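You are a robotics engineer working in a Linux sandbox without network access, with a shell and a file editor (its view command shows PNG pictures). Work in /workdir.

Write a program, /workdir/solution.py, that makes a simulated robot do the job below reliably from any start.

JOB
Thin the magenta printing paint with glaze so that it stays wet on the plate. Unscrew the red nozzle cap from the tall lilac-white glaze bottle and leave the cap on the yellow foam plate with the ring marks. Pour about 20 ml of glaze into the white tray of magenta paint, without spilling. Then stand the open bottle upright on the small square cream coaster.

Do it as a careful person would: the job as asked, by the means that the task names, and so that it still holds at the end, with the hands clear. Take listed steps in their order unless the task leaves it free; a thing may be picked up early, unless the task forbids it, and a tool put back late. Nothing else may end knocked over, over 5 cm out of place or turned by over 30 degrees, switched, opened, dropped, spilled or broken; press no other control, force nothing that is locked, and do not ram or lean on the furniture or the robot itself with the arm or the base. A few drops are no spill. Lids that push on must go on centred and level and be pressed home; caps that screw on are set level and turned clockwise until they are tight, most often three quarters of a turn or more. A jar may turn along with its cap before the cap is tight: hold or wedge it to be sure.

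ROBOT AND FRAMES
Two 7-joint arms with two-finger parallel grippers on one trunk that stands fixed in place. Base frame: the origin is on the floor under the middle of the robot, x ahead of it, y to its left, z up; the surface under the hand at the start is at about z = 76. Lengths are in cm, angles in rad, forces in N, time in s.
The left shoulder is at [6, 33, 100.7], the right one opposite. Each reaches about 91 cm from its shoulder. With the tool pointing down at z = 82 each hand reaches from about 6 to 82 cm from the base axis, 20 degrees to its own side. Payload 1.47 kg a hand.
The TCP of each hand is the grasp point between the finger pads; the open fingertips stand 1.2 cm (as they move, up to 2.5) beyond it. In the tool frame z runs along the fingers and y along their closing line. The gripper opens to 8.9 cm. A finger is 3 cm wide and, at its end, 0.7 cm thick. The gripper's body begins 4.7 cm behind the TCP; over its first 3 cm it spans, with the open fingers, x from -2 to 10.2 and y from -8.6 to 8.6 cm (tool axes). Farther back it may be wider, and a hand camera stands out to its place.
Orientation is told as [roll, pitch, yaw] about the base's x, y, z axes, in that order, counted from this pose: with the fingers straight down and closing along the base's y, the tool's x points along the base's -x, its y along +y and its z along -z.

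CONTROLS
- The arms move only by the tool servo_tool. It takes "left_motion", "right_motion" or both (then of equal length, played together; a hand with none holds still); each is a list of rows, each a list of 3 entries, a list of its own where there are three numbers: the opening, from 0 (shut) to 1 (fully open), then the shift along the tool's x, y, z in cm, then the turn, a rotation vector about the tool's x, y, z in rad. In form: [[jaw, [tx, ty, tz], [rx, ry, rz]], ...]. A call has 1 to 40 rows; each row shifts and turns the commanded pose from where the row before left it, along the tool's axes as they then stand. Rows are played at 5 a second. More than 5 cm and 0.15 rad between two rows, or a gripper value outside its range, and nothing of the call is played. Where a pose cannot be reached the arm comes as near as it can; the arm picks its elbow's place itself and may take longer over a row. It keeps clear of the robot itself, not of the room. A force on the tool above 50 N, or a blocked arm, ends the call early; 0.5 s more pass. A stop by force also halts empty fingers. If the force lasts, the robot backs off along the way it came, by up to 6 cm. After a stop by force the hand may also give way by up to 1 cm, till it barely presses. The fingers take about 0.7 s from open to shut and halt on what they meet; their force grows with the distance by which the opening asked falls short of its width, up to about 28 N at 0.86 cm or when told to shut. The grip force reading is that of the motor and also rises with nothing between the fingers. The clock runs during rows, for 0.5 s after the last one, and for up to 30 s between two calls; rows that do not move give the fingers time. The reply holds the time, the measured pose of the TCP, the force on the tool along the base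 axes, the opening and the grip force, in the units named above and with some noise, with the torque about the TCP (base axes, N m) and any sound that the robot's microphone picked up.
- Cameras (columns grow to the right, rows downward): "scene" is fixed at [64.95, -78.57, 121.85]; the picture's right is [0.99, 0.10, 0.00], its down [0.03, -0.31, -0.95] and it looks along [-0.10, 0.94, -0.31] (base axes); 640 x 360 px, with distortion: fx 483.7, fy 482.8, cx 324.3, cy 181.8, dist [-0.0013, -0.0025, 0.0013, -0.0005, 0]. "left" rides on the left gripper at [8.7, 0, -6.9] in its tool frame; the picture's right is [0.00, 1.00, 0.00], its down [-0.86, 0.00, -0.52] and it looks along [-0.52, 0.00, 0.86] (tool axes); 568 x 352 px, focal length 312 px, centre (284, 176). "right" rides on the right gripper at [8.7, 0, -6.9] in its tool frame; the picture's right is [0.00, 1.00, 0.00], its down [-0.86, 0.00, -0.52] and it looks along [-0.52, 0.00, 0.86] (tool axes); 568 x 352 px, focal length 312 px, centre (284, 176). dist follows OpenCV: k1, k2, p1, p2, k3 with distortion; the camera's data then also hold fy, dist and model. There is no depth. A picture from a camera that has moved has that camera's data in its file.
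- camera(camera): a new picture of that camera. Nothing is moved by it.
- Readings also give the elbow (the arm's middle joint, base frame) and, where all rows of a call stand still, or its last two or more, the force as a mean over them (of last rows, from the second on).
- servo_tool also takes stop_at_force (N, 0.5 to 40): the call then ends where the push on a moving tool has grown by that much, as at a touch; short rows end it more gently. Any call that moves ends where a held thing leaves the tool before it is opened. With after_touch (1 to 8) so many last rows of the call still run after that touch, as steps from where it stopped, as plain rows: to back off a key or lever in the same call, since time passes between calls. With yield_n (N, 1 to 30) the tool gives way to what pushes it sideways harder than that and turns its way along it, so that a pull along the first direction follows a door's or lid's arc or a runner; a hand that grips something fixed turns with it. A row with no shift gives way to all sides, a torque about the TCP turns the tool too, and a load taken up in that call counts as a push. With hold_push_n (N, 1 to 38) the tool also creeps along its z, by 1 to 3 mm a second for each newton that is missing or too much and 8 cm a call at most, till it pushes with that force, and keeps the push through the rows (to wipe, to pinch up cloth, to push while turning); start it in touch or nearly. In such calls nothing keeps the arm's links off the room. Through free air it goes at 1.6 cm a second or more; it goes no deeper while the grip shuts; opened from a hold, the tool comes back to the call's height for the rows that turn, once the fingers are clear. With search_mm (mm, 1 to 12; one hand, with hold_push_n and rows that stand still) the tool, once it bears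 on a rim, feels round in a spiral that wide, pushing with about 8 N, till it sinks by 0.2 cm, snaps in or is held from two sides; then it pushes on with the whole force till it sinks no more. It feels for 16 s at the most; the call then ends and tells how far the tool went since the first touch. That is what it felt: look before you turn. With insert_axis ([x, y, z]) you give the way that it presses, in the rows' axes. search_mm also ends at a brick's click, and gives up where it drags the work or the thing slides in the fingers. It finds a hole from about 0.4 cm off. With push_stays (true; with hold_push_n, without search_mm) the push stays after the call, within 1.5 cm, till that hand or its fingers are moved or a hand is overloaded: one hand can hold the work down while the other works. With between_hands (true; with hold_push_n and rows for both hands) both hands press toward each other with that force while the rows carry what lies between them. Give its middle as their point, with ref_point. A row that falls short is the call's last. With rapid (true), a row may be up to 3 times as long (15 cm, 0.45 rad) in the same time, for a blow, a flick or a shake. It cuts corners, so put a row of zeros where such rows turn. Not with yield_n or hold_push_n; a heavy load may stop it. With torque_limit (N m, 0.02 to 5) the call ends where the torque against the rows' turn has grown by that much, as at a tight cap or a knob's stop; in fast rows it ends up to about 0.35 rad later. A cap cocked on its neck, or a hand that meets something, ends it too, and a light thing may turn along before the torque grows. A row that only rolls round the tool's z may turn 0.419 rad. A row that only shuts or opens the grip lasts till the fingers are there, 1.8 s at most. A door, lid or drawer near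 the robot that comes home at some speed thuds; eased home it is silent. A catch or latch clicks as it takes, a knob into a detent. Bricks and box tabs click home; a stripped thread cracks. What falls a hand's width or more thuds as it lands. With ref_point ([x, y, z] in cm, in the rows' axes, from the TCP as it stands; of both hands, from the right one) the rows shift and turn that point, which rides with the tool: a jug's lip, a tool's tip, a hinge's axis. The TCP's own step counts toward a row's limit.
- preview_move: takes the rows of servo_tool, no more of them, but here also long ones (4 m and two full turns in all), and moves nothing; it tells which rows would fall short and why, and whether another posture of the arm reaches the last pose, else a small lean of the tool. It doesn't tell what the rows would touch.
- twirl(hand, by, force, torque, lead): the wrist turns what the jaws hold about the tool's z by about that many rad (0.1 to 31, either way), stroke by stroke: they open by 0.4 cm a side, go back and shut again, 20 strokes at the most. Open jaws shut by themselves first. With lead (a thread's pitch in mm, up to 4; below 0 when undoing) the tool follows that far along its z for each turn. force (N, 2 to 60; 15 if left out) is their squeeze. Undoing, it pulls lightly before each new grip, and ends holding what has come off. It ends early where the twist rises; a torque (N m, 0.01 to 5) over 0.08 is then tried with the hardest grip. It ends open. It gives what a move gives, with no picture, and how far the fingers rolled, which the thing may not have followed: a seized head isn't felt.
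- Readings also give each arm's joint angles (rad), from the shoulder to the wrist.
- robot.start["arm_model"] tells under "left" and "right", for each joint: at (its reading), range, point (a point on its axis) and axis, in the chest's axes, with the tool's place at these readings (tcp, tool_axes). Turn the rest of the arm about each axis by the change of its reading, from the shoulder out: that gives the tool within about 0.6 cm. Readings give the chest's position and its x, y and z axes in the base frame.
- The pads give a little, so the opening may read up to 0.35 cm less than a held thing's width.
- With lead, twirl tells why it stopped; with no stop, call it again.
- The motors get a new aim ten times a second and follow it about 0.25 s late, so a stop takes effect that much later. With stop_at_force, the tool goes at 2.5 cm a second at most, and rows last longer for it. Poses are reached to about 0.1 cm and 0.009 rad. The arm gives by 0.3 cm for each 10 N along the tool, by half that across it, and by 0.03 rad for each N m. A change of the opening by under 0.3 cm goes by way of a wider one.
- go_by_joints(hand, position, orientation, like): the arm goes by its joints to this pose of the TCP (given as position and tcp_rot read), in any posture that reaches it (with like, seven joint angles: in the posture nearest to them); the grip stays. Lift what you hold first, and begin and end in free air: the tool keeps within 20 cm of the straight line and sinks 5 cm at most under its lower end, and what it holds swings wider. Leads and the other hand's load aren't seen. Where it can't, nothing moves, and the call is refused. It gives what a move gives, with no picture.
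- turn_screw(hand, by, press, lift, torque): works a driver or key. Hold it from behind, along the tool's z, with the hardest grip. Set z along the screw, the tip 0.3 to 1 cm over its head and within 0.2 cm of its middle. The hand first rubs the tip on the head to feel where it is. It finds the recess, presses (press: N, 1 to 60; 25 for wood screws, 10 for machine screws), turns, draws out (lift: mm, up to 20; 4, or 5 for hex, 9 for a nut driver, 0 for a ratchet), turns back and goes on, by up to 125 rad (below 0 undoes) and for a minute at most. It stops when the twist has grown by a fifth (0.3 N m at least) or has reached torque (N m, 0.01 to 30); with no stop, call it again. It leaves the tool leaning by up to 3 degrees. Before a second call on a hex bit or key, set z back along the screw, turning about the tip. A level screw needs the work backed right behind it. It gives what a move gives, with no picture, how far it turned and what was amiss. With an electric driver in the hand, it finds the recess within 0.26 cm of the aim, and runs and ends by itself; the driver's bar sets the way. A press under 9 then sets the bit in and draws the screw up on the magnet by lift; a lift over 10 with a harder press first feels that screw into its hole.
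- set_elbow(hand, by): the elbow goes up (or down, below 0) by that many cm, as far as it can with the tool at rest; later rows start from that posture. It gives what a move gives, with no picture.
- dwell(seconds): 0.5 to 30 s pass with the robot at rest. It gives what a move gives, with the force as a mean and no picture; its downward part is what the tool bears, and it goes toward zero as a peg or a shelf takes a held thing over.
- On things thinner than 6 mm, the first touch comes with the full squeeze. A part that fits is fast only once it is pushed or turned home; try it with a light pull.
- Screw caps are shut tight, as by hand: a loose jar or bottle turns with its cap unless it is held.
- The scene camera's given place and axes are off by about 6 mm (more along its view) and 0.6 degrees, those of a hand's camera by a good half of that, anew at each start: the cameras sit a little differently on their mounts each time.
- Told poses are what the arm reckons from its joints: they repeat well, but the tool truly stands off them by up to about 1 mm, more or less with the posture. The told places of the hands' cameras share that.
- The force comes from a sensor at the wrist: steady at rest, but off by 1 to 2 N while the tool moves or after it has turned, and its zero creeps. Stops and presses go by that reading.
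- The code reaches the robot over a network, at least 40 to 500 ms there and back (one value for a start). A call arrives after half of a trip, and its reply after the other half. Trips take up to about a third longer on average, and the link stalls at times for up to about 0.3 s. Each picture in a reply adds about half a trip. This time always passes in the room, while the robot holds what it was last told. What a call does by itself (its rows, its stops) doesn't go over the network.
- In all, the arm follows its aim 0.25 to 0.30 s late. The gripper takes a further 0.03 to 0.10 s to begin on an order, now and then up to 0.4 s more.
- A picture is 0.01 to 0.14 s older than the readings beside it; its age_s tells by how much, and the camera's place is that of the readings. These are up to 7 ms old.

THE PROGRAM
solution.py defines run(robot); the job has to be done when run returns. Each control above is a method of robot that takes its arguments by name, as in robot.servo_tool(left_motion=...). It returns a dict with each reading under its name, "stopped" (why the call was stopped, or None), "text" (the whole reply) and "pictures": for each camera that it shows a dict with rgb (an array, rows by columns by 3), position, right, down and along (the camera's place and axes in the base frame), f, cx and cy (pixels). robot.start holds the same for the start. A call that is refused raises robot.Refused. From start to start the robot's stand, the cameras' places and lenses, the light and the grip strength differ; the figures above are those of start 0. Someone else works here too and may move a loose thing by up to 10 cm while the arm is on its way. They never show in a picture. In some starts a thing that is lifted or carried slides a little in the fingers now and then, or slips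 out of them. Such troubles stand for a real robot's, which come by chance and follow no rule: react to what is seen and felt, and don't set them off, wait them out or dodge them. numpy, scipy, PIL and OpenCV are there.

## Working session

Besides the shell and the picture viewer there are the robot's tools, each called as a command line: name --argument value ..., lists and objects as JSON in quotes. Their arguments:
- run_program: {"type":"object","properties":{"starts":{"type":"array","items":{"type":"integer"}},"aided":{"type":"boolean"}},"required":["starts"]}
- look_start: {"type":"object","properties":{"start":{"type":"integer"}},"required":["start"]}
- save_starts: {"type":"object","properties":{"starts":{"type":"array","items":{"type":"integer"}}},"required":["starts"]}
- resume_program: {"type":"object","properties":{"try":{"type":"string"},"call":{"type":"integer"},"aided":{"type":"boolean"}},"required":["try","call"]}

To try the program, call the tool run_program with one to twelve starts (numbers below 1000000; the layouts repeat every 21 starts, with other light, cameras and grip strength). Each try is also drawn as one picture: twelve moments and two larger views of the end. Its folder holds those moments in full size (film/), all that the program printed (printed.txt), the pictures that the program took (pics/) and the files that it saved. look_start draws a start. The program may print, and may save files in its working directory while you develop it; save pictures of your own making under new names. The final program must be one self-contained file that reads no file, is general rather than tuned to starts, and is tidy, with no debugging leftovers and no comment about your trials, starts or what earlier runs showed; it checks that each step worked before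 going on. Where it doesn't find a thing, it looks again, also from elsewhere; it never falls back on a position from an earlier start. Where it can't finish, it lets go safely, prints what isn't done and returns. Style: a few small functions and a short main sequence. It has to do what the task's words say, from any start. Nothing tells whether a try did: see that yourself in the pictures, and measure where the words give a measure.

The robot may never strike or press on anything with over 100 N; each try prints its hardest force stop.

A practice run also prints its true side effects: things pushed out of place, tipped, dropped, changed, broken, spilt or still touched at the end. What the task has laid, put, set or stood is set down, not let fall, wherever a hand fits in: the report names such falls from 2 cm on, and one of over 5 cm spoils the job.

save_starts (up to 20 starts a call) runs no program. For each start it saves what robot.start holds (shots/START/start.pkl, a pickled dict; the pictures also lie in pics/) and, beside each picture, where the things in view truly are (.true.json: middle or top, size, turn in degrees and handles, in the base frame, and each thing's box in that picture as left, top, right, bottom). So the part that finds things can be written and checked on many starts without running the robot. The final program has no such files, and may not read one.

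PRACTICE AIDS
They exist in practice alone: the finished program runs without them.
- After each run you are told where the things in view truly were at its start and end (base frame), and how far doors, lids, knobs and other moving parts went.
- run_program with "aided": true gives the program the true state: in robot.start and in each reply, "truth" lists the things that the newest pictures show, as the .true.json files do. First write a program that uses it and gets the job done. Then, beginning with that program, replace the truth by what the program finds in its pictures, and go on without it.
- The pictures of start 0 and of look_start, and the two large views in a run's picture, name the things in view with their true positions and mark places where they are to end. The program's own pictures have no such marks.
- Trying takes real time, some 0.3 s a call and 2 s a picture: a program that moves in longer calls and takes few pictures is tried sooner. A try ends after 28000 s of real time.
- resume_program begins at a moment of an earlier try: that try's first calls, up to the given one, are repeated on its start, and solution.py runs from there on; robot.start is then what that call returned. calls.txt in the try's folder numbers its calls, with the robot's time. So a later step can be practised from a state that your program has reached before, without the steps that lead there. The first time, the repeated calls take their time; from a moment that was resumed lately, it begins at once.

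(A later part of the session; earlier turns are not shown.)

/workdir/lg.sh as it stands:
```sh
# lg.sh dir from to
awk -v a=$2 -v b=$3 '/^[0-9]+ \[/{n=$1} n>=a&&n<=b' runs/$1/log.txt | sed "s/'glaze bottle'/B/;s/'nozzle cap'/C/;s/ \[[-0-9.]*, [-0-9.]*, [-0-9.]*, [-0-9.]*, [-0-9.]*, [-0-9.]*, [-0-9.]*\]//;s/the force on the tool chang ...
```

```bash
cd /workdir && sh lg.sh 013_start14 105 240
```

```text
110 [371] P>carry>lift>ring_height LOOK right [(B, [44.4, 0.0, 84.7], 0), (C, [61.1, -0.1, 78.2], 0)]
      ring_height 16.3 [44.42 -0.21 76.04]
111 [374] P>carry>lift>move right 198.1 [44.48, -0.57, 89.87] [-0.2, -0.1, -3.0] 4.55
112 [375] P>carry>lift>ring_height LOOK right [(B, [44.5, -0.1, 88.0], 0), (C, [61.1, -0.1, 78.2], 0)]
      ring_height 16.2 [44.45 -0.25 79.47]
113 [378] P>carry>move right 200.3 [42.21, -7.3, 89.92] [-0.2, 0.2, -2.9] 4.55
114 [379] P>carry>lift>ring_height LOOK right [(B, [42.2, -6.8, 88.1], 0), (C, [61.1, -0.1, 78.2], 0)]
      ring_height 16.2 [42.16 -6.97 79.52]
115 [383] P>carry>move right 202.7 [39.94, -14.13, 89.87] [0.0, -0.1, -2.9] 4.55
116 [384] P>carry>lift>ring_height LOOK right [(B, [40.0, -13.6, 88.1], 0), (C, [61.1, -0.1, 78.2], 0)]
      ring_height 16.25 [ 39.92 -13.84  79.47]
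117 [413] P>tilt right 205.8 [34.7, -14.02, 87.44] [-0.2, 0.3, -2.9] 4.55
118 [417] P>aim_at_tray>search LOOK left [(B, [32.8, -13.6, 86.1], 55), (C, [61.1, -0.1, 78.2], 0)]
      find_tray [ 40.4 -12.3  76. ]
119 [433] P>aim_at_tray>move right 207.2 [34.0, -12.68, 87.36] [-0.1, 0.2, -3.4] 4.55
120 [490] P>aim_at_tray>move left 210.8 [45.79, -0.38, 85.1] [-0.5, 4.1, -0.1] 8.88
121 [495] P>aim_at_tray LOOK left [(B, [32.1, -12.3, 86.0], 55), (C, [61.1, -0.1, 78.2], 0)]
      find_tray [ 40.4 -12.3  76. ]
122 [511] P>aim_at_tray>move right 212.3 [34.02, -12.58, 87.4] [-0.1, 0.4, -3.3] 4.55
123 [516] P LOOK left [(B, [31.7, -12.3, 85.7], 55), (C, [61.1, -0.1, 78.2], 0)]
124 [534] P>tilt right 213.8 [33.57, -12.6, 86.33] [0.0, 0.2, -3.2] 4.55
125 [539] P LOOK left [(B, [31.0, -12.3, 85.0], 65), (C, [61.1, -0.1, 78.2], 0)]
      find_tray [ 40.4 -12.3  76. ]
      glaze_poured 0.0
126 [556] P>tilt right 215.4 [33.4, -12.65, 86.32] [-0.1, 0.4, -3.2] 4.55
127 [560] P LOOK left [(B, [30.7, -12.3, 85.3], 71), (C, [61.1, -0.1, 78.2], 0)]
      find_tray [ 40.4 -12.3  76. ]
      glaze_poured 0.0
128 [573] P>tilt right 216.7 [33.3, -12.64, 86.25] [-0.2, 0.3, -3.2] 4.55
129 [578] P LOOK left [(B, [30.5, -12.3, 85.5], 76), (C, [61.1, -0.1, 78.2], 0)]
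      find_tray [ 40.4 -12.3  76. ]
      glaze_poured 0.0
130 [592] P>tilt right 218.0 [33.28, -12.63, 86.33] [-0.1, 0.4, -3.1] 4.55
131 [596] P LOOK left [(B, [30.5, -12.3, 85.7], 78), (C, [61.1, -0.1, 78.2], 0)]
      find_tray [ 40.4 -12.3  76. ]
      glaze_poured 0.0
132 [610] P>tilt right 219.3 [33.29, -12.63, 86.26] [-0.3, 0.3, -3.3] 4.55
133 [616] P LOOK left [(B, [30.5, -12.3, 85.7], 80), (C, [61.1, -0.1, 78.2], 0)]
      find_tray [ 40.4 -12.3  76. ]
      glaze_poured 0.0
134 [651] P>tilt right 220.6 [33.33, -12.54, 86.37] [0.0, 0.5, -3.1] 4.55
135 [660] P LOOK left [(B, [30.5, -12.2, 85.9], 82), (C, [61.1, -0.1, 78.2], 0)]
      find_tray [ 40.4 -12.3  76. ]
      glaze_poured 1.42
136 [697] P>tilt right 221.8 [33.34, -12.54, 86.31] [0.0, 0.5, -3.2] 4.55
137 [707] P LOOK left [(B, [30.5, -12.2, 85.9], 82), (C, [61.1, -0.1, 78.2], 0)]
      find_tray [ 40.4 -12.3  76. ]
      glaze_poured 3.9320000000000004
138 [745] P>tilt right 223.1 [33.23, -12.55, 86.3] [-0.2, 0.5, -3.1] 4.55
139 [754] P LOOK left [(B, [30.4, -12.2, 85.9], 82), (C, [61.1, -0.1, 78.2], 0)]
      find_tray [ 40.4 -12.3  76. ]
      glaze_poured 8.804
140 [794] P>tilt right 224.4 [33.26, -12.56, 86.22] [0.1, 0.5, -3.2] 4.55
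141 [804] P LOOK left [(B, [30.5, -12.2, 85.9], 83), (C, [61.1, -0.1, 78.2], 0)]
      find_tray [ 40.3 -12.4  76. ]
      glaze_poured 13.3
142 [847] P>tilt right 225.7 [33.26, -12.56, 86.34] [-0.1, 0.7, -3.1] 4.55
143 [856] P LOOK left [(B, [30.4, -12.2, 85.9], 83), (C, [61.1, -0.1, 78.2], 0)]
      find_tray [ 40.4 -12.3  76. ]
      glaze_poured 16.108
144 [897] P>tilt right 227.1 [33.24, -12.58, 86.24] [-0.2, 0.6, -3.2] 4.55
145 [907] P LOOK left [(B, [30.4, -12.2, 85.8], 82), (C, [61.1, -0.1, 78.2], 0)]
      find_tray [ 40.4 -12.4  76. ]
      glaze_poured 18.624000000000002
146 [959] P>tilt right 229.2 [33.95, -12.6, 87.48] [-0.2, 0.1, -3.2] 4.55
147 [964] P LOOK left [(B, [31.7, -12.3, 85.8], 55), (C, [61.1, -0.1, 78.2], 0)]
      glaze_poured 20.256
148 [986] P>draw_back>move left 232.7 [44.1, 24.0, 108.08] [-0.5, 2.7, -0.3] 8.88
149 [1016] P>tilt right 235.5 [39.35, -12.6, 89.9] [-0.1, -0.2, -2.9] 4.55
150 [1026] pour_glaze>carry>lift>ring_height LOOK right [(B, [39.4, -12.4, 86.6], 3), (C, [61.1, -0.1, 78.2], 0)]
      ring_height 17.0 [ 39.31 -12.33  79.55]
151 [1086] pour_glaze>carry>move right 238.6 [45.07, -0.27, 89.47] [-1.0, -4.3, 9.3] 4.55
152 [1089] pour_glaze>carry>lift>ring_height LOOK right [(B, [45.1, 0.0, 86.2], 3), (C, [61.1, -0.1, 78.2], 0)]
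      ring_height 13.55 [45.08  0.02 79.92]
153 [1097] pour_glaze>carry>lift>move right 240.2 [44.97, -0.33, 91.33] [-0.2, -0.3, -2.8] 4.55
154 [1100] pour_glaze>carry>lift>ring_height LOOK right [(B, [45.0, -0.1, 88.0], 3), (C, [61.1, -0.1, 78.2], 0)]
      ring_height 16.2 [44.96 -0.06 79.13]
155 [1122] pour_glaze>set_down>lower>move right 243.7 [45.04, -0.28, 88.47] [-0.3, 0.1, 0.0] 4.55 stopped in row 12 (right hand): TOUCH
156 [1133] pour_glaze>grip right 245.2 [45.04, -0.28, 88.46] [0.0, 0.2, -0.1] 5.51
157 [1140] pour_glaze>grip right 246.7 [45.05, -0.28, 88.46] [0.2, 0.1, 0.0] 4.55
WEIGH [[-2.61 -2.69 -2.77 -2.75 -2.71 -2.68 -2.72 -2.78 -2.81 -2.79 -2.81 -2.72 -2.72 -0.49 -2.65 -2.62]
 [-0.2  -0.1  -0.1   0.1  -0.2  -0.1   0.   -0.1  -0.3  -0.1  -0.2  -0.1  -0.2  -0.1  -0.1  -0.1 ]
 [-0.11 -0.07 -0.19 -0.04 -0.18 -0.07 -0.1  -0.21 -0.24 -0.16 -0.18 -0.05 -0.1  -0.04 -0.09 -0.01]]
207 [1429] S>carry>lift>ring_height LOOK right [(B, [45.0, 0.3, 85.1], 0), (C, [61.1, -0.1, 78.2], 0)]
      ring_height 16.75 [44.96  0.   76.28]
208 [1434] S>carry>lift>move right 346.4 [45.02, -0.3, 91.11] [-0.2, 0.1, -2.5] 4.55
209 [1436] S>carry>lift>ring_height LOOK right [(B, [45.0, 0.4, 87.8], 0), (C, [61.1, -0.1, 78.2], 0)]
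      ring_height 16.25 [44.97 -0.01 79.46]
210 [1438] S>carry>move right 347.9 [45.02, -0.29, 91.16] [-0.3, 0.1, -2.5] 4.55
211 [1440] S>carry>lift>ring_height LOOK right [(B, [45.0, 0.4, 87.8], 0), (C, [61.1, -0.1, 78.2], 0)]
      ring_height 16.15 [44.97  0.   79.56]
212 [1442] S>search LOOK left [(B, [45.0, 0.4, 87.8], 0), (C, [61.1, -0.1, 78.2], 0)]
      find_coaster [40.3 10.5 76. ]
213 [1443] S>carry>lift>ring_height LOOK right [(B, [45.0, 0.4, 87.8], 0), (C, [61.1, -0.1, 78.2], 0)]
      ring_height 16.2 [44.97  0.   79.51]
214 [1452] S>carry>move right 351.4 [40.47, 10.29, 91.11] [-0.1, 0.1, -0.2] 4.59
215 [1454] S>carry>lift>ring_height LOOK right [(B, [40.5, 10.6, 86.4], 9), (C, [61.1, -0.1, 78.2], 0)]
      ring_height 15.7 [40.42 10.61 79.46]
216 [1458] S>carry>lift>move right 352.9 [40.48, 10.26, 91.69] [0.0, 0.4, -2.7] 4.59
217 [1460] S>carry>lift>ring_height LOOK right [(B, [40.5, 10.6, 87.0], 9), (C, [61.1, -0.1, 78.2], 0)]
      ring_height 16.3 [40.43 10.56 79.54]
218 [1468] S>set_down>lower>move right 356.0 [40.5, 10.27, 89.8] [-0.1, -0.2, -0.5] 4.59 stopped in row 10 (right hand): TOUCH
219 [1471] S>set_down>lower>move right 357.5 [40.5, 10.28, 89.8] [-0.3, 0.0, 0.3] 4.59 stopped in row 4 (right hand): TOUCH
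220 [1473] S>set_down>lower>move right 358.9 [40.5, 10.27, 89.8] [-0.1, 0.2, 0.4] 4.59 stopped in row 4 (right hand): TOUCH
221 [1474] let_go>clear_left>move left 360.1 [44.11, 23.96, 108.07] [-0.6, 2.7, 0.0] 8.88
222 [1476] let_go>clear_left>draw_back>move left 361.3 [43.99, 23.98, 107.98] [-0.7, 2.6, 0.3] 8.88
223 [1477] let_go>bring_back>carry>lift>ring_height LOOK right [(B, [40.5, 10.6, 85.1], 9), (C, [61.1, -0.1, 78.2], 0)]
      ring_height 16.2 [40.45 10.62 77.75]
224 [1481] let_go>bring_back>carry>lift>move right 362.9 [40.4, 10.19, 91.57] [0.0, 0.2, -2.8] 4.59
225 [1483] let_go>bring_back>carry>lift>ring_height LOOK right [(B, [40.4, 10.5, 86.9], 9), (C, [61.1, -0.1, 78.2], 0)]
      ring_height 16.25 [40.35 10.48 79.52]
226 [1492] let_go>bring_back>carry>move right 365.8 [45.11, -0.24, 91.44] [0.0, -0.2, -2.8] 4.59
227 [1494] let_go>bring_back>carry>lift>ring_height LOOK right [(B, [45.1, 0.1, 86.8], 9), (C, [61.1, -0.1, 78.2], 0)]
      ring_height 18.2 [45.06  0.05 79.44]
228 [1500] let_go>put_down>lower>move right 368.1 [45.1, -0.28, 91.0] [-0.6, 0.0, -1.9] 4.59 stopped in row 6 (right hand): TOUCH
229 [1505] let_go>put_down>lower>move right 369.6 [45.1, -0.25, 91.0] [-0.8, -0.1, -0.3] 4.59 stopped in row 4 (right hand): TOUCH
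230 [1510] let_go>put_down>lower>move right 371.2 [45.05, -0.23, 90.97] [-0.7, 0.0, -0.5] 4.55 stopped in row 4 (right hand): TOUCH
231 [1521] let_go>put_down>release>grip right 373.1 [45.11, -0.24, 90.97] [0.1, 0.0, 0.1] 8.88
232 [1527] let_go>put_down>release>move right 375.1 [46.8, -10.11, 96.0] [0.2, 0.0, 0.2] 8.88
```

```bash
cd /workdir && cat sol.py
```

```text
"""Open the glaze bottle, thin the magenta paint with it and stand it on the coaster.

Lengths are in cm; headings, pitches and tilts in degrees.
"""
import cv2
import numpy as np
from scipy.spatial.transform import Rotation

UP = np.array([0.0, 0.0, 1.0])
TOOL_DOWN = np.diag([-1.0, 1.0, -1.0])
TABLE = 76.0
WORK_AREA = np.array([62.0, 0.0, TABLE])
BETWEEN_HANDS = np.array([45.0, 0.0, TABLE])

# The bottle's parts as cylinders: radius, then lower and upper end above its foot.
BODY = (2.4, 0.1, 14.9)
RING = (1.35, 15.95, 16.1)
CAP = (1.33, 16.0, 17.9)
MOUTH_RADIUS, MOUTH_HEIGHT = 1.1, 17.4

HOLD_HEADING = 100
CARRY_HEIGHT = 3.5
DRY_TILT = 55
GLAZE_ML = 20.0
PATCH_DEPTH = 0.8  # ml of glaze for each cm2 of the pale patch that it makes in the paint


class Trouble(Exception):
    """A step cannot be finished."""


class Slipped(Trouble):
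    """A held thing has left the fingers."""


# ---------------------------------------------------------------- moving


def turn(rotation_vector):
    return Rotation.from_rotvec(rotation_vector).as_matrix()


def towards(heading):
    return np.array([np.cos(np.radians(heading)), np.sin(np.radians(heading)), 0.0])


def facing(heading, pitch):
    """Tool axes: fingers along the heading, pitched down, with the camera on top."""
    return Rotation.from_euler("yz", [pitch - 90, heading], degrees=True).as_matrix() @ np.diag([1.0, -1, -1])


def apart(a, b):
    """Distance as seen from above."""
    return np.linalg.norm((a - b)[..., :2], axis=-1)


class Arm:
    """One arm with its gripper and camera, driven by poses in the base frame."""

    def __init__(self, robot, name, readings):
        self.robot, self.name, self.readings = robot, name, readings
        self.side = 1 if name == "left" else -1
        self.jaw = 1.0

    def read(self, key):
        return self.readings[f"{self.name}_{key}"]

    @property
    def place(self):
        return np.array(self.read("position"))

    @property
    def axes(self):
        return Rotation.from_euler("xyz", self.read("tcp_rot")).as_matrix() @ TOOL_DOWN

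    @property
    def holding(self):
        return self.jaw == 0 and self.read("finger_gap") > 1.5

    def call(self, control, **arguments):
        """Use a control; tells why it stopped early, if it did."""
        reply = getattr(self.robot, control)(**arguments)
        self.readings.update(reply)
        return reply["stopped"]

    def look(self):
        return self.robot.camera(camera=self.name)["pictures"][self.name]

    def play(self, steps, **options):
        """Play (shift, turn) steps; tells whether they ended at a touch that was asked for."""
        rows = [[self.jaw, list(map(float, shift)), list(map(float, spin))] for shift, spin in steps]
        held = self.holding
        for first in range(0, len(rows), 40):
            stopped = self.call("servo_tool", **{f"{self.name}_motion": rows[first:first + 40]}, **options)
            if held and not self.holding:
                raise Slipped(f"the {self.name} hand is empty")
            if stopped and "stop_at_force" not in options:
                raise Trouble(stopped)
            if stopped:
                return True
        return False

    def follow(self, poses, **options):
        poses = [(self.place, self.axes)] + poses
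        touched = self.play([(a.T @ (q - p), Rotation.from_matrix(a.T @ b).as_rotvec())
                             for (p, a), (q, b) in zip(poses, poses[1:])], **options)
        if not touched and np.linalg.norm(self.place - poses[-1][0]) > 1.5:
            raise Trouble(f"the {self.name} hand cannot reach {poses[-1][0].round(1)}")
        return touched

    def move(self, place, axes=None, speed=13, **options):
        """Go straight to a pose, easing in and out."""
        start, start_axes = self.place, self.axes
        spin = np.zeros(3) if axes is None else Rotation.from_matrix(axes @ start_axes.T).as_rotvec()
        seconds = max(np.linalg.norm(place - start) / speed, np.linalg.norm(spin) / 0.48)
        times = np.linspace(0, 1, int(5 * seconds) + 3)[1:]
        return self.follow([(start + k * (place - start), turn(k * spin) @ start_axes)
                            for k in times ** 2 * (3 - 2 * times)], **options)

    def roll(self, angle):
        rows = int(abs(angle) / 0.3) + 1
        self.play([([0, 0, 0], [0, 0, angle / rows])] * rows)

    def grip(self, gap):
        self.jaw = gap / 8.9
        self.play([([0, 0, 0], [0, 0, 0])] * 3)

    def lower(self, drop):
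        """Ease the held thing down by about that much; tells whether it came to rest there."""
        goal = self.place - (drop + 1.5) * UP
        for _ in range(3):
            touched = self.move(goal, speed=1.5, stop_at_force=4)
            if self.place[2] < goal[2] + 3:
                return touched
        return False

    def swing(self, place, heading, pitch, posture):
        """Go to a pose given for the left arm (mirrored for the right), with the elbow up."""
        orientation = Rotation.from_matrix(facing(self.side * heading, pitch) @ TOOL_DOWN).as_euler("xyz")
        stopped = self.call("go_by_joints", hand=self.name, position=[place[0], self.side * place[1], place[2]],
                            orientation=orientation.tolist(), like=posture)
        if stopped:
            raise Trouble(stopped)

    def stand_by(self):
        """Wait aside, looking down on the near part of the table."""
        self.swing([44, 24, 108], -100, 35, [0, -0.2, -0.2, 2.15, 0.8, 1.6, -2.1])

    def draw_back(self):
        """Go straight to where stand_by goes, with open fingers."""
        self.jaw = 1.0
        self.move(np.array([44, 24 * self.side, 108]), facing(-100 * self.side, 35), speed=16)

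    def look_out(self):
        """Face the far part of the table."""
        self.swing([58, 24, 108], -50, 15, [-0.8, 0.55, 1.0, 2.3, 1.3, 0.4, -2.1])


# ---------------------------------------------------------------- seeing


def colour(picture, name):
    """How strongly each pixel shows the named colour."""
    r, g, b = cv2.split(cv2.GaussianBlur(picture["rgb"].astype(np.float32), (0, 0), 0.8))
    redness, least = r - np.maximum(g, b) - abs(g - b), np.minimum(np.minimum(r, g), b)
    return {
        "red": np.clip(redness / 30, 0, 1) * np.clip(r / 50 - 1, 0, 1),
        "reddish": redness > 0.2 * r,
        "whitish": least > np.maximum(0.7 * r, 40),
        "pale": least / 200,
        "cream": (2 * least - np.maximum(r, g)) / 200,
        "magenta": np.minimum(r - g, 3 * (b - g)) / (r + 40),
        "yellow": (np.minimum(r, g) - b) / (np.maximum(r, g) + 40),
        "bright": np.maximum(g, b) / 255,
        "glaze": g / (r + 1),
    }[name]


def grid(centre, reach, step):
    x, y = np.meshgrid(*[np.arange(-reach, reach + step / 2, step)] * 2)
    return centre + np.stack([x, y, 0 * x], axis=-1)


def sample(picture, image, points):
    """The image's values where a grid of base-frame points shows in it; 0 outside the view."""
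    rays = points - picture["position"]
    depth = np.maximum(rays @ picture["along"], 1e-3)
    columns = picture["cx"] + picture["f"] * (rays @ picture["right"]) / depth
    rows = picture["cy"] + picture["f"] * (rays @ picture["down"]) / depth
    columns, rows = np.clip([columns, rows], -9, 9999).astype(np.float32)
    return cv2.remap(image.astype(np.float32), columns, rows, cv2.INTER_LINEAR)


def outline(picture, name, feet, cylinder, margin):
    """For each foot, how clearly an upright cylinder of that colour is outlined above it."""
    image = colour(picture, name)
    radius, low, high = cylinder
    near = (picture["position"] - feet) * [1, 1, 0]
    near /= np.linalg.norm(near, axis=-1, keepdims=True) + 1e-6
    across = np.cross(UP, near)
    steps = []
    for angle, level in zip((0.2, 0.6, 1, 1.5, 1.5, 1.5, 1.5, 1.5, 2, 2.4), (0, 0, 0, 0.1, 0.4, 0.7, 0.93, 0.98, 1, 1)):
        centre = feet + (low + level * (high - low)) * UP
        for side in (-1, 1):
            out = np.cos(angle) * near + side * np.sin(angle) * across
            steps.append(sample(picture, image, centre + (radius - margin) * out)
                         - sample(picture, image, centre + (radius + margin) * out))
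    return np.maximum(np.mean(steps, axis=0), 0)


def bottle_fit(picture, feet, capped, margin):
    """For each foot, how well the picture fits a pale body under a red cap or neck ring."""
    top = outline(picture, "red", feet, CAP, margin) if capped else outline(picture, "red", feet, RING, 0.15)
    return np.sqrt(top * outline(picture, "pale", feet, BODY, 0.5))


def find_bottle(picture, capped, around, reach):
    """The foot of the standing bottle; the farther from where it is expected, the better it must fit."""
    feet = grid(around, reach, 0.4)
    fit = bottle_fit(picture, feet, capped, 0.4) - apart(feet, around) / 200
    if fit.max() < 0.15:
        return None
    feet = grid(feet.reshape(-1, 3)[fit.argmax()], 1, 0.05)
    return feet.reshape(-1, 3)[bottle_fit(picture, feet, capped, 0.2).argmax()]


def blobs(mask):
    mask = cv2.morphologyEx(mask.astype(np.uint8), cv2.MORPH_OPEN, cv2.getStructuringElement(cv2.MORPH_ELLIPSE, (7, 7)))
    return cv2.findContours(mask, cv2.RETR_EXTERNAL, cv2.CHAIN_APPROX_NONE)[0]


def find_rectangle(picture, name, height, size):
    """The middle of the flat rectangle of that colour and size (short side first)."""
    points = grid(WORK_AREA + height * UP, 45, 0.2)
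    from_above = sample(picture, colour(picture, name), points)
    found, least = None, 0.35
    for level in np.arange(0.25, 0.9, 0.1):
        for blob in blobs(from_above > level):
            middle, sides, _ = cv2.minAreaRect(blob)
            misfit = np.abs(0.2 * np.sort(sides) / size - 1).sum() + 1 - cv2.contourArea(blob) / (np.prod(sides) + 1)
            if misfit < least:
                found, least = np.append(points[0, 0, :2] + 0.2 * np.array(middle), TABLE), misfit
    return found


def find_tray(picture):
    return find_rectangle(picture, "magenta", 1.2, (7.7, 12.5))


def find_coaster(picture):
    return find_rectangle(picture, "cream", 0.3, (9.4, 9.4))


def shows_coaster(picture, middle):
    """Whether the coaster still shows on both sides of the bottle that stands there, and before it."""
    near = np.degrees(np.arctan2(*(picture["position"] - middle)[1::-1]))
    ring = np.array([[middle + 3.9 * towards(near + angle) + 0.3 * UP for angle in range(-70, 71, 10)]])
    return np.mean(sample(picture, colour(picture, "pale"), ring) > 0.35) > 0.85


def find_room(picture, mask, margin, wish):
    """The table point nearest to the wish that has the mask all round it."""
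    points = grid(wish, 30, 0.2)
    inside = cv2.medianBlur((sample(picture, mask, points) > 0.5).astype(np.uint8), 11)
    points = points[cv2.distanceTransform(inside, cv2.DIST_L2, 5) * 0.2 > margin]
    return points[apart(points, wish).argmin()] if len(points) else None


def find_bare_table(picture):
    bright = colour(picture, "bright")
    wood = np.median(sample(picture, bright, grid(BETWEEN_HANDS, 20, 0.5)))
    return find_room(picture, bright < wood + 0.18, 4.5, BETWEEN_HANDS)


def find_cap(picture, around, reach):
    """Where the loose cap stands or lies."""
    feet = grid(around, reach, 0.2)
    fit = outline(picture, "red", feet, (CAP[0], 0.3, 2.0), 0.5)
    return feet.reshape(-1, 3)[fit.argmax()] if fit.max() > 0.3 else None


def paint_map(picture, tray):
    """The paint's middle as seen from above, in mm steps: low for magenta, 1 for glaze."""
    return sample(picture, colour(picture, "glaze"), grid(tray + 0.4 * UP, 4.5, 0.1))


def glaze_poured(before, now):
    """The ml in the pale patch that has spread from the middle of the paint."""
    paint = np.median(before)
    pale = now > np.maximum(before + 0.05, paint + 0.15 * (1 - paint))
    middle = (len(now) / 2, len(now) / 2)
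    patches = [cv2.contourArea(blob) for blob in blobs(pale) if cv2.pointPolygonTest(blob, middle, True) > -15]
    return PATCH_DEPTH * max(patches, default=0) / 100


def search(arm, what, find, *hints):
    """Look for a thing, if need be from higher up and to either side."""
    place, axes = arm.place, arm.axes
    for rise, yaw in ((0, 0), (4, 0.3), (7, -0.3)):
        if rise:
            arm.move(place + rise * UP, turn(yaw * UP) @ axes)
        found = find(arm.look(), *hints)
        if found is not None:
            return found
    raise Trouble(f"{what} cannot be seen")


# ---------------------------------------------------------------- handling the bottle


class Bottle:
    """The bottle and the way it sits in the hand that holds it."""

    def __init__(self):
        self.capped = True
        self.arm = None
        self.spot = None

    @property
    def foot(self):
        return self.arm.place + self.arm.axes @ self.offset

    def take(self, arm, foot, heading, pitch, height):
        """Close in from the side, looking at each stop, and grip the body at that height."""
        ahead, axes = towards(heading), facing(heading, pitch)
        arm.jaw = 1.0
        for _ in range(5):
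            for back, above in ((11, 6), (5, 5), (1.5, 3)):
                arm.move(foot - back * ahead + (height + above) * UP, axes)
                expected, foot = foot, search(arm, "the bottle", find_bottle, self.capped, foot, 15)
                if apart(foot, expected) > 2:
                    arm.move(expected - 14 * ahead + (height + 10) * UP, axes)
                    break
            else:
                arm.move(foot - 0.3 * ahead + height * UP, axes, speed=6)
                arm.grip(0)
                if abs(arm.read("finger_gap") - 2 * BODY[0]) > 0.6:
                    raise Trouble("the fingers did not close on the bottle's body")
                self.arm, self.heading, self.pitch, self.height = arm, heading, pitch, height
                self.offset = axes.T @ (0.3 * ahead - height * UP)
                self.ring_at = self.ring_height()
                return
        raise Trouble("the bottle does not stay in its place")

    def reseat(self, foot):
        """Grip the standing bottle anew, now that its place is known more exactly."""
        self.arm.grip(6)
        self.arm.move(foot - self.arm.axes @ self.offset, speed=3)
        self.arm.grip(0)
        self.ring_at = self.ring_height()

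    def ring_height(self):
        """How far above the reckoned foot the hand's camera shows the ring's lower edge."""
        picture, heights = self.arm.look(), np.arange(10, 19, 0.05)
        front = [self.foot - RING[0] * towards(self.heading + aside) for aside in (-20, -10, 0, 10, 20)]
        line = heights[:, None, None] * UP + front
        red, white = (sample(picture, colour(picture, name), line) for name in ("reddish", "whitish"))
        return heights[max(range(20, len(heights) - 5), key=lambda i: red[i:i + 5].mean() + 2 * white[i - 20:i].mean())]

    def lift(self):
        """Bring the foot to carrying height, making up for any slide in the fingers."""
        for _ in range(3):
            self.offset += self.arm.axes.T @ UP * (self.ring_height() - self.ring_at)
            if self.arm.place[2] - self.foot[2] > BODY[2] - 2:
                break
            lacking = TABLE + CARRY_HEIGHT - self.foot[2]
            if lacking < 0.4:
                return
            self.arm.move(self.arm.place + lacking * UP, speed=6)
        raise Slipped("the bottle has slid too far")

    def carry(self, goal, heading):
        """Bring the bottle over the goal in short legs; take it anew if it slips out."""
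        for _ in range(3):
            try:
                self.lift()
                for legs in range(int(apart(goal, self.foot) / 14) + 1, 0, -1):
                    self.heading += (heading - self.heading) / legs
                    axes = facing(self.heading, self.pitch)
                    self.arm.move(self.foot + (goal + CARRY_HEIGHT * UP - self.foot) / legs - axes @ self.offset, axes, 8)
                    self.lift()
                return
            except Slipped:
                arm, foot = self.arm, np.append(self.foot[:2], TABLE)
                if arm.holding:
                    arm.lower(self.foot[2] - TABLE)
                self.release()
                self.take(arm, foot, self.heading, self.pitch, self.height)
        raise Trouble("the bottle keeps slipping")

    def set_down(self):
        if not self.arm.lower(self.foot[2] - TABLE):
            raise Trouble("the bottle did not come to rest")

    def release(self):
        arm, self.arm = self.arm, None
        arm.grip(8.9)
        arm.move(arm.place - 10 * towards(self.heading) + 5 * UP)

    @property
    def lip(self):
        """The pouring side of the mouth, in the tool's axes."""
        upright = facing(self.heading, self.pitch)
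        return self.offset + upright.T @ (MOUTH_HEIGHT * UP + MOUTH_RADIUS * towards(self.heading - 90))

    def leaning(self, target, angle):
        """The hand's pose for that tilt, with the lip over the target and foot and hand above a tray's rim."""
        upright, lean = facing(self.heading, self.pitch), np.radians(angle)
        axes = turn(lean * towards(self.heading)) @ upright
        height = max(CARRY_HEIGHT - (axes @ self.offset)[2] + BODY[0] * np.sin(lean), 10.3)
        return np.append((target - axes @ self.lip)[:2], TABLE + height), axes

    def tilt(self, angle):
        """Roll the bottle about the fingers to that tilt, its lip staying over the same point."""
        arm = self.arm
        target = arm.place + arm.axes @ self.lip
        now = np.degrees(Rotation.from_matrix(arm.axes @ facing(self.heading, self.pitch).T).magnitude())
        arm.follow([self.leaning(target, step) for step in np.linspace(now, angle, int(abs(angle - now) / 6) + 2)[1:]])


# ---------------------------------------------------------------- the job


def fetch_bottle(left, right, bottle):
    """Bring the bottle to where both hands reach it, and hold it there in the right one."""
    left.stand_by()
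    right.look_out()
    foot = find_bottle(right.look(), True, WORK_AREA, 42)
    arm, other = right, left
    if foot is None or foot[1] > 1:
        arm, other = left, right
        right.stand_by()
        left.look_out()
        foot = search(left, "the bottle", find_bottle, True, WORK_AREA, 42)
    from_shoulder = np.degrees(np.arctan2(foot[1] - 33 * arm.side, foot[0] - 6))
    bottle.take(arm, foot, from_shoulder - 22 * arm.side, 10, 11)
    bottle.spot = search(other, "a free place on the table", find_bare_table)
    bottle.carry(bottle.spot, -arm.side * HOLD_HEADING)
    bottle.set_down()
    bottle.release()
    if arm is left:
        left.move(left.place + 10 * UP)
        left.stand_by()
    bottle.take(right, bottle.spot, HOLD_HEADING, 3, 10.5)


def unscrew_cap(left, right, bottle):
    """Twist the cap off from above while the right hand keeps the bottle still."""
    for _ in range(3):
        left.jaw = 0.5
        left.move(bottle.foot + 25 * UP, facing(0, 90))
        # Two views from opposite sides cancel the error of the camera's mount.
        first = search(left, "the cap", find_bottle, True, bottle.foot, 2)
        left.roll(np.pi)
        second = search(left, "the cap", find_bottle, True, bottle.foot, 2)
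        bottle.reseat((first + second) / 2)
        left.move(bottle.foot + (CAP[2] + 0.9) * UP, speed=6)
        left.call("twirl", hand="left", by=-20, force=25, torque=1.5, lead=-3)
        left.jaw = 0.0 if abs(left.read("finger_gap") - 2 * CAP[0]) < 0.35 else 0.5
        if left.move(left.place + 4 * UP, stop_at_force=15):
            left.grip(4.5)
            left.move(left.place + 4 * UP)
        left.roll(left.read("joint angles")[6] - 0.7)
        if left.holding:
            bottle.capped = False
            return
    raise Trouble("the cap does not come off")


def lay_cap(left, right, bottle):
    """Set the cap on the yellow plate, well inside its edge and clear of the right hand."""
    def find_plate(picture):
        return find_room(picture, colour(picture, "yellow") > 0.3, 4, wish)

    spot = wish = bottle.spot + [16.5, 0, 0]
    for height in (18, 9):
        left.move(spot + height * UP, facing(0, 90))
        spot = search(left, "the yellow plate", find_plate)
    left.move(spot + 5.5 * UP, facing(0, 90))
    if not left.lower(2):
        raise Trouble("the cap did not come to rest")
    left.grip(4.5)
    left.move(spot + 12 * UP)
    search(left, "the cap on the plate", find_cap, spot, 2)
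    left.move(spot + [-1, 9, 26])
    left.draw_back()


def aim_at_tray(left, bottle):
    """Put the leaning bottle's lip over the tray, with the left camera close by the paint."""
    for _ in range(3):
        expected = search(left, "the magenta tray", find_tray)
        bottle.arm.move(*bottle.leaning(expected, DRY_TILT))
        left.move(expected + [5.5, 12, 9], facing(-115, 5))
        tray = find_tray(left.look())
        if tray is not None and apart(tray, expected) < 2.5:
            bottle.arm.move(*bottle.leaning(tray, DRY_TILT), speed=4)
            return tray
        left.draw_back()
    raise Trouble("the tray does not stay in view")


def pour_glaze(left, bottle, tray):
    """Tilt little by little until the pale patch in the paint holds the amount asked for."""
    bottle.carry(tray, 90)
    bottle.tilt(DRY_TILT)
    tray = aim_at_tray(left, bottle)
    before = paint_map(left.look(), tray)
    angle, poured, gain = DRY_TILT, 0.0, 0.0
    while poured + 0.85 * gain < GLAZE_ML:
        if poured == 0:
            angle += max((84 - angle) / 3, 1.5)
        elif gain < 2.5:
            angle += 0.8
        if angle > 100:
            raise Trouble("too little glaze is seen to come")
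        bottle.tilt(angle)
        picture = left.look()
        seen = find_tray(picture)
        if seen is None or apart(seen, tray) > 1.5:
            bottle.tilt(DRY_TILT)
            left.draw_back()
            tray, gain = aim_at_tray(left, bottle), 0.0
        else:
            gain = max(glaze_poured(before, paint_map(picture, tray)) - poured, 0)
            poured += gain
    bottle.tilt(DRY_TILT)
    print(f"Poured about {glaze_poured(before, paint_map(left.look(), tray)):.0f} ml.")
    left.draw_back()
    bottle.tilt(0)


def stand_on_coaster(left, right, bottle):
    for _ in range(3):
        bottle.carry(bottle.spot, HOLD_HEADING)
        coaster = search(left, "the coaster", find_coaster)
        bottle.carry(coaster, HOLD_HEADING)
        bottle.set_down()
        if shows_coaster(left.look(), coaster):
            bottle.release()
            search(right, "the bottle on the coaster", find_bottle, False, coaster + 0.3 * UP, 2.4)
            right.move(right.place + [2, -10, 12])
            return
    raise Trouble("the coaster does not stay in its place")


def let_go(robot, left, bottle):
    """Put down whatever is held, the bottle upright on the free place, and clear the hands."""
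    def clear_left():
        if left.holding:
            left.move(bottle.spot + [16.5, 0, 18])
            left.lower(15)
            left.grip(4.5)
        left.move(np.append(left.place[:2], max(left.place[2], TABLE + 26)))
        left.draw_back()

    def bring_back():
        if abs(bottle.arm.axes[2, 1]) > 0.1:
            bottle.tilt(0)
        if bottle.spot is not None and apart(bottle.foot, bottle.spot) > 3:
            bottle.carry(bottle.spot, bottle.heading)

    def put_down():
        if bottle.arm:
            bottle.arm.lower(bottle.foot[2] - TABLE)
            bottle.release()

    for step in [clear_left] * (bottle.arm is not left) + [bring_back, put_down] * (bottle.arm is not None):
        try:
            step()
        except (Trouble, robot.Refused) as reason:
            print(f"While letting go: {reason}.")


def run(robot):
    readings = dict(robot.start)
    left, right, bottle = Arm(robot, "left", readings), Arm(robot, "right", readings), Bottle()
    to_do = ["unscrew the cap", "leave the cap on the plate", "pour the glaze", "stand the bottle on the coaster"]
    try:
        tray = search(right, "the magenta tray", find_tray)
        fetch_bottle(left, right, bottle)
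        unscrew_cap(left, right, bottle)
        to_do.pop(0)
        lay_cap(left, right, bottle)
        to_do.pop(0)
        pour_glaze(left, bottle, tray)
        to_do.pop(0)
        stand_on_coaster(left, right, bottle)
    except (Trouble, robot.Refused) as reason:
        print(f"Stopped: {reason}. Not done: {', '.join(to_do)}.")
        let_go(robot, left, bottle)
```

```bash
cd /workdir && cat dev.py mk.sh lg.sh pm.py; ls; ls runs
```

```text
# ======== development instrumentation ========
import pickle, time, sys, traceback
np.set_printoptions(precision=2, suppress=True, linewidth=170)
class Spy:
    def __init__(s, robot):
        s.r = robot; s.start = robot.start; s.Refused = robot.Refused; s.n = 0; s.t0 = time.time(); s.log = open('log.txt', 'w'); s.quiet = False
    def say(s, *a):
        print(*a, file=s.log, flush=True)
    def __getattr__(s, name):
        def f(**kw):
            r = getattr(s.r, name)(**kw); s.n += 1
            who = '>'.join(x.name for x in traceback.extract_stack()[:-1] if x.filename.endswith('solution.py') and x.name not in ('run', 'call', 'play', 'follow', 'look', 'g'))
            if name == 'camera':
                c = kw['camera']; pickle.dump((r['pictures'][c], r.get('truth'), who), open('%03d_%s.pkl' % (s.n, c), 'wb'))
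                tb = [(x['name'], x['centre'], x['tilt']) for x in r.get('truth') or [] if 'bottle' in x['name'] or 'cap' in x['name']]
                s.say(s.n, '[%d]' % (time.time() - s.t0), who, 'LOOK', c, tb)
            elif not s.quiet:
                h = kw.get('hand') or ('left' if 'left_motion' in kw else 'right')
                extra = [l for l in r['text'].split('\n') if not l.startswith(('left', 'right', 'chest', 'time_s'))]
                s.say(s.n, '[%d]' % (time.time() - s.t0), who, h, r.get('time_s'), *[r.get(h + '_' + k) for k in ('position', 'contact_force', 'finger_gap', 'joint angles')], *extra)
            return r
        return f
def traced(name):
    f = globals()[name]
    def g(*a):
        o = f(*a); SPY.say('     ', name, o); return o
    globals()[name] = g
for _n in ('find_bottle', 'find_tray', 'find_coaster', 'find_room', 'find_cap', 'glaze_poured', 'shows_coaster'): traced(_n)
_rh = Bottle.ring_height
def g(self):
    o = _rh(self); SPY.say('      ring_height', round(o, 2), self.foot); return o
Bottle.ring_height = g
def weigh(bottle, n):
    a = bottle.arm; u = a.axes.T @ UP; F = []; o = 5.5 / 8.9; SPY.quiet = True
    def row(j, dz): return [j, (u * dz).tolist(), [0, 0, 0]]
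    load = [row(0, 0), row(0, .16), row(0, .02), row(0, .02)] + [row(0, 0)] * 6
    for i in range(n):
        a.call('servo_tool', right_motion=([row(o, -.2), row(o, 0)] if i else []) + load); A = a.read('mean force')[2]
        a.call('servo_tool', right_motion=[row(o, 0)]); B0 = a.read('contact_force')[2]
        a.call('dwell', seconds=0.6); F.append([A, B0, a.read('mean force')[2]])
    a.call('servo_tool', right_motion=[row(o, -.2), row(o, 0), row(0, 0), row(0, 0)]); SPY.quiet = False
    F = np.array(F); d = F[:, 2] * .75 + F[:, 1] * .25 - F[:, 0]
    SPY.say('WEIGH', F.T); print('WEIGH %.3f +- %.3f' % (d.mean(), d.std() / np.sqrt(n - 1))); return d.mean()
_pour = pour_glaze
def pour_glaze(left, bottle, tray):
    if MODE == 'dry':
        bottle.carry(tray, 90); return
    if MODE == 'weigh': w = weigh(bottle, 16)
    _pour(left, bottle, tray)
    if MODE == 'weigh':
        bottle.carry(bottle.spot, HOLD_HEADING); bottle.set_down(); bottle.arm.grip(5.5); bottle.arm.grip(0)
        print('GRAMS %.1f' % ((w - weigh(bottle, 16)) / 0.00981))
_run = run
def run(robot):
    global SPY
    SPY = Spy(robot); _run(SPY); print('REAL', int(time.time() - SPY.t0))
(cat sol.py dev.py; echo "MODE='$1'") > solution.py; python3 -c "import solution"; date
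# lg.sh dir from to
awk -v a=$2 -v b=$3 '/^[0-9]+ \[/{n=$1} n>=a&&n<=b' runs/$1/log.txt | sed "s/'glaze bottle'/B/;s/'nozzle cap'/C/;s/ \[[-0-9.]*, [-0-9.]*, [-0-9.]*, [-0-9.]*, [-0-9.]*, [-0-9.]*, [-0-9.]*\]//;s/the force on the tool changed.*/TOUCH/;s/fetch_bottle/F/;s/stand_on_coaster/S/;s/pour_glaze>pour_glaze/P/" | cut -c1-${4:-210}
import sys,pickle
from PIL import Image,ImageDraw
out,cols,sc=sys.argv[1],int(sys.argv[2]),float(sys.argv[3]);fs=sys.argv[4:]
ims=[Image.fromarray(pickle.load(open(f,'rb'))[0]['rgb']) for f in fs]
w=int(max(i.width for i in ims)*sc);h=int(max(i.height for i in ims)*sc)
W=Image.new('RGB',(w*cols,h*((len(ims)+cols-1)//cols)))
for k,(i,f) in enumerate(zip(ims,fs)):
    i=i.resize((int(i.width*sc),int(i.height*sc)),Image.BICUBIC);ImageDraw.Draw(i).text((3,3),f.replace('runs/',''),fill=(255,255,0))
    W.paste(i,(k%cols*w,k//cols*h))
W.save(out)
dev.py
e1.py
e2.py
e3.py
e4.py
e5.py
e6.py
e7.py
e8.py
k2.py
k3.py
k4.py
kin.py
lg.sh
lib.py
lv.py
mk.sh
mont.py
ov.py
pa.py
pics
pm.py
runs
see.py
shots
show.sh
sol.py
solution.py
start0
t1.py
t2.py
t3.py
t4.py
t5.py
z.py
002_start0
003_start5
004_start5
005_start4
006_start4
007_start4
008_start4
009_start4
010_start4
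011_start3
012_start1
012_start10
012_start11
012_start2
012_start6
012_start7
012_start8
012_start9
013_start10
013_start12
013_start13
013_start14
013_start15
013_start16
013_start17
013_start18
013_start19
013_start20
013_start6
013_start7
```

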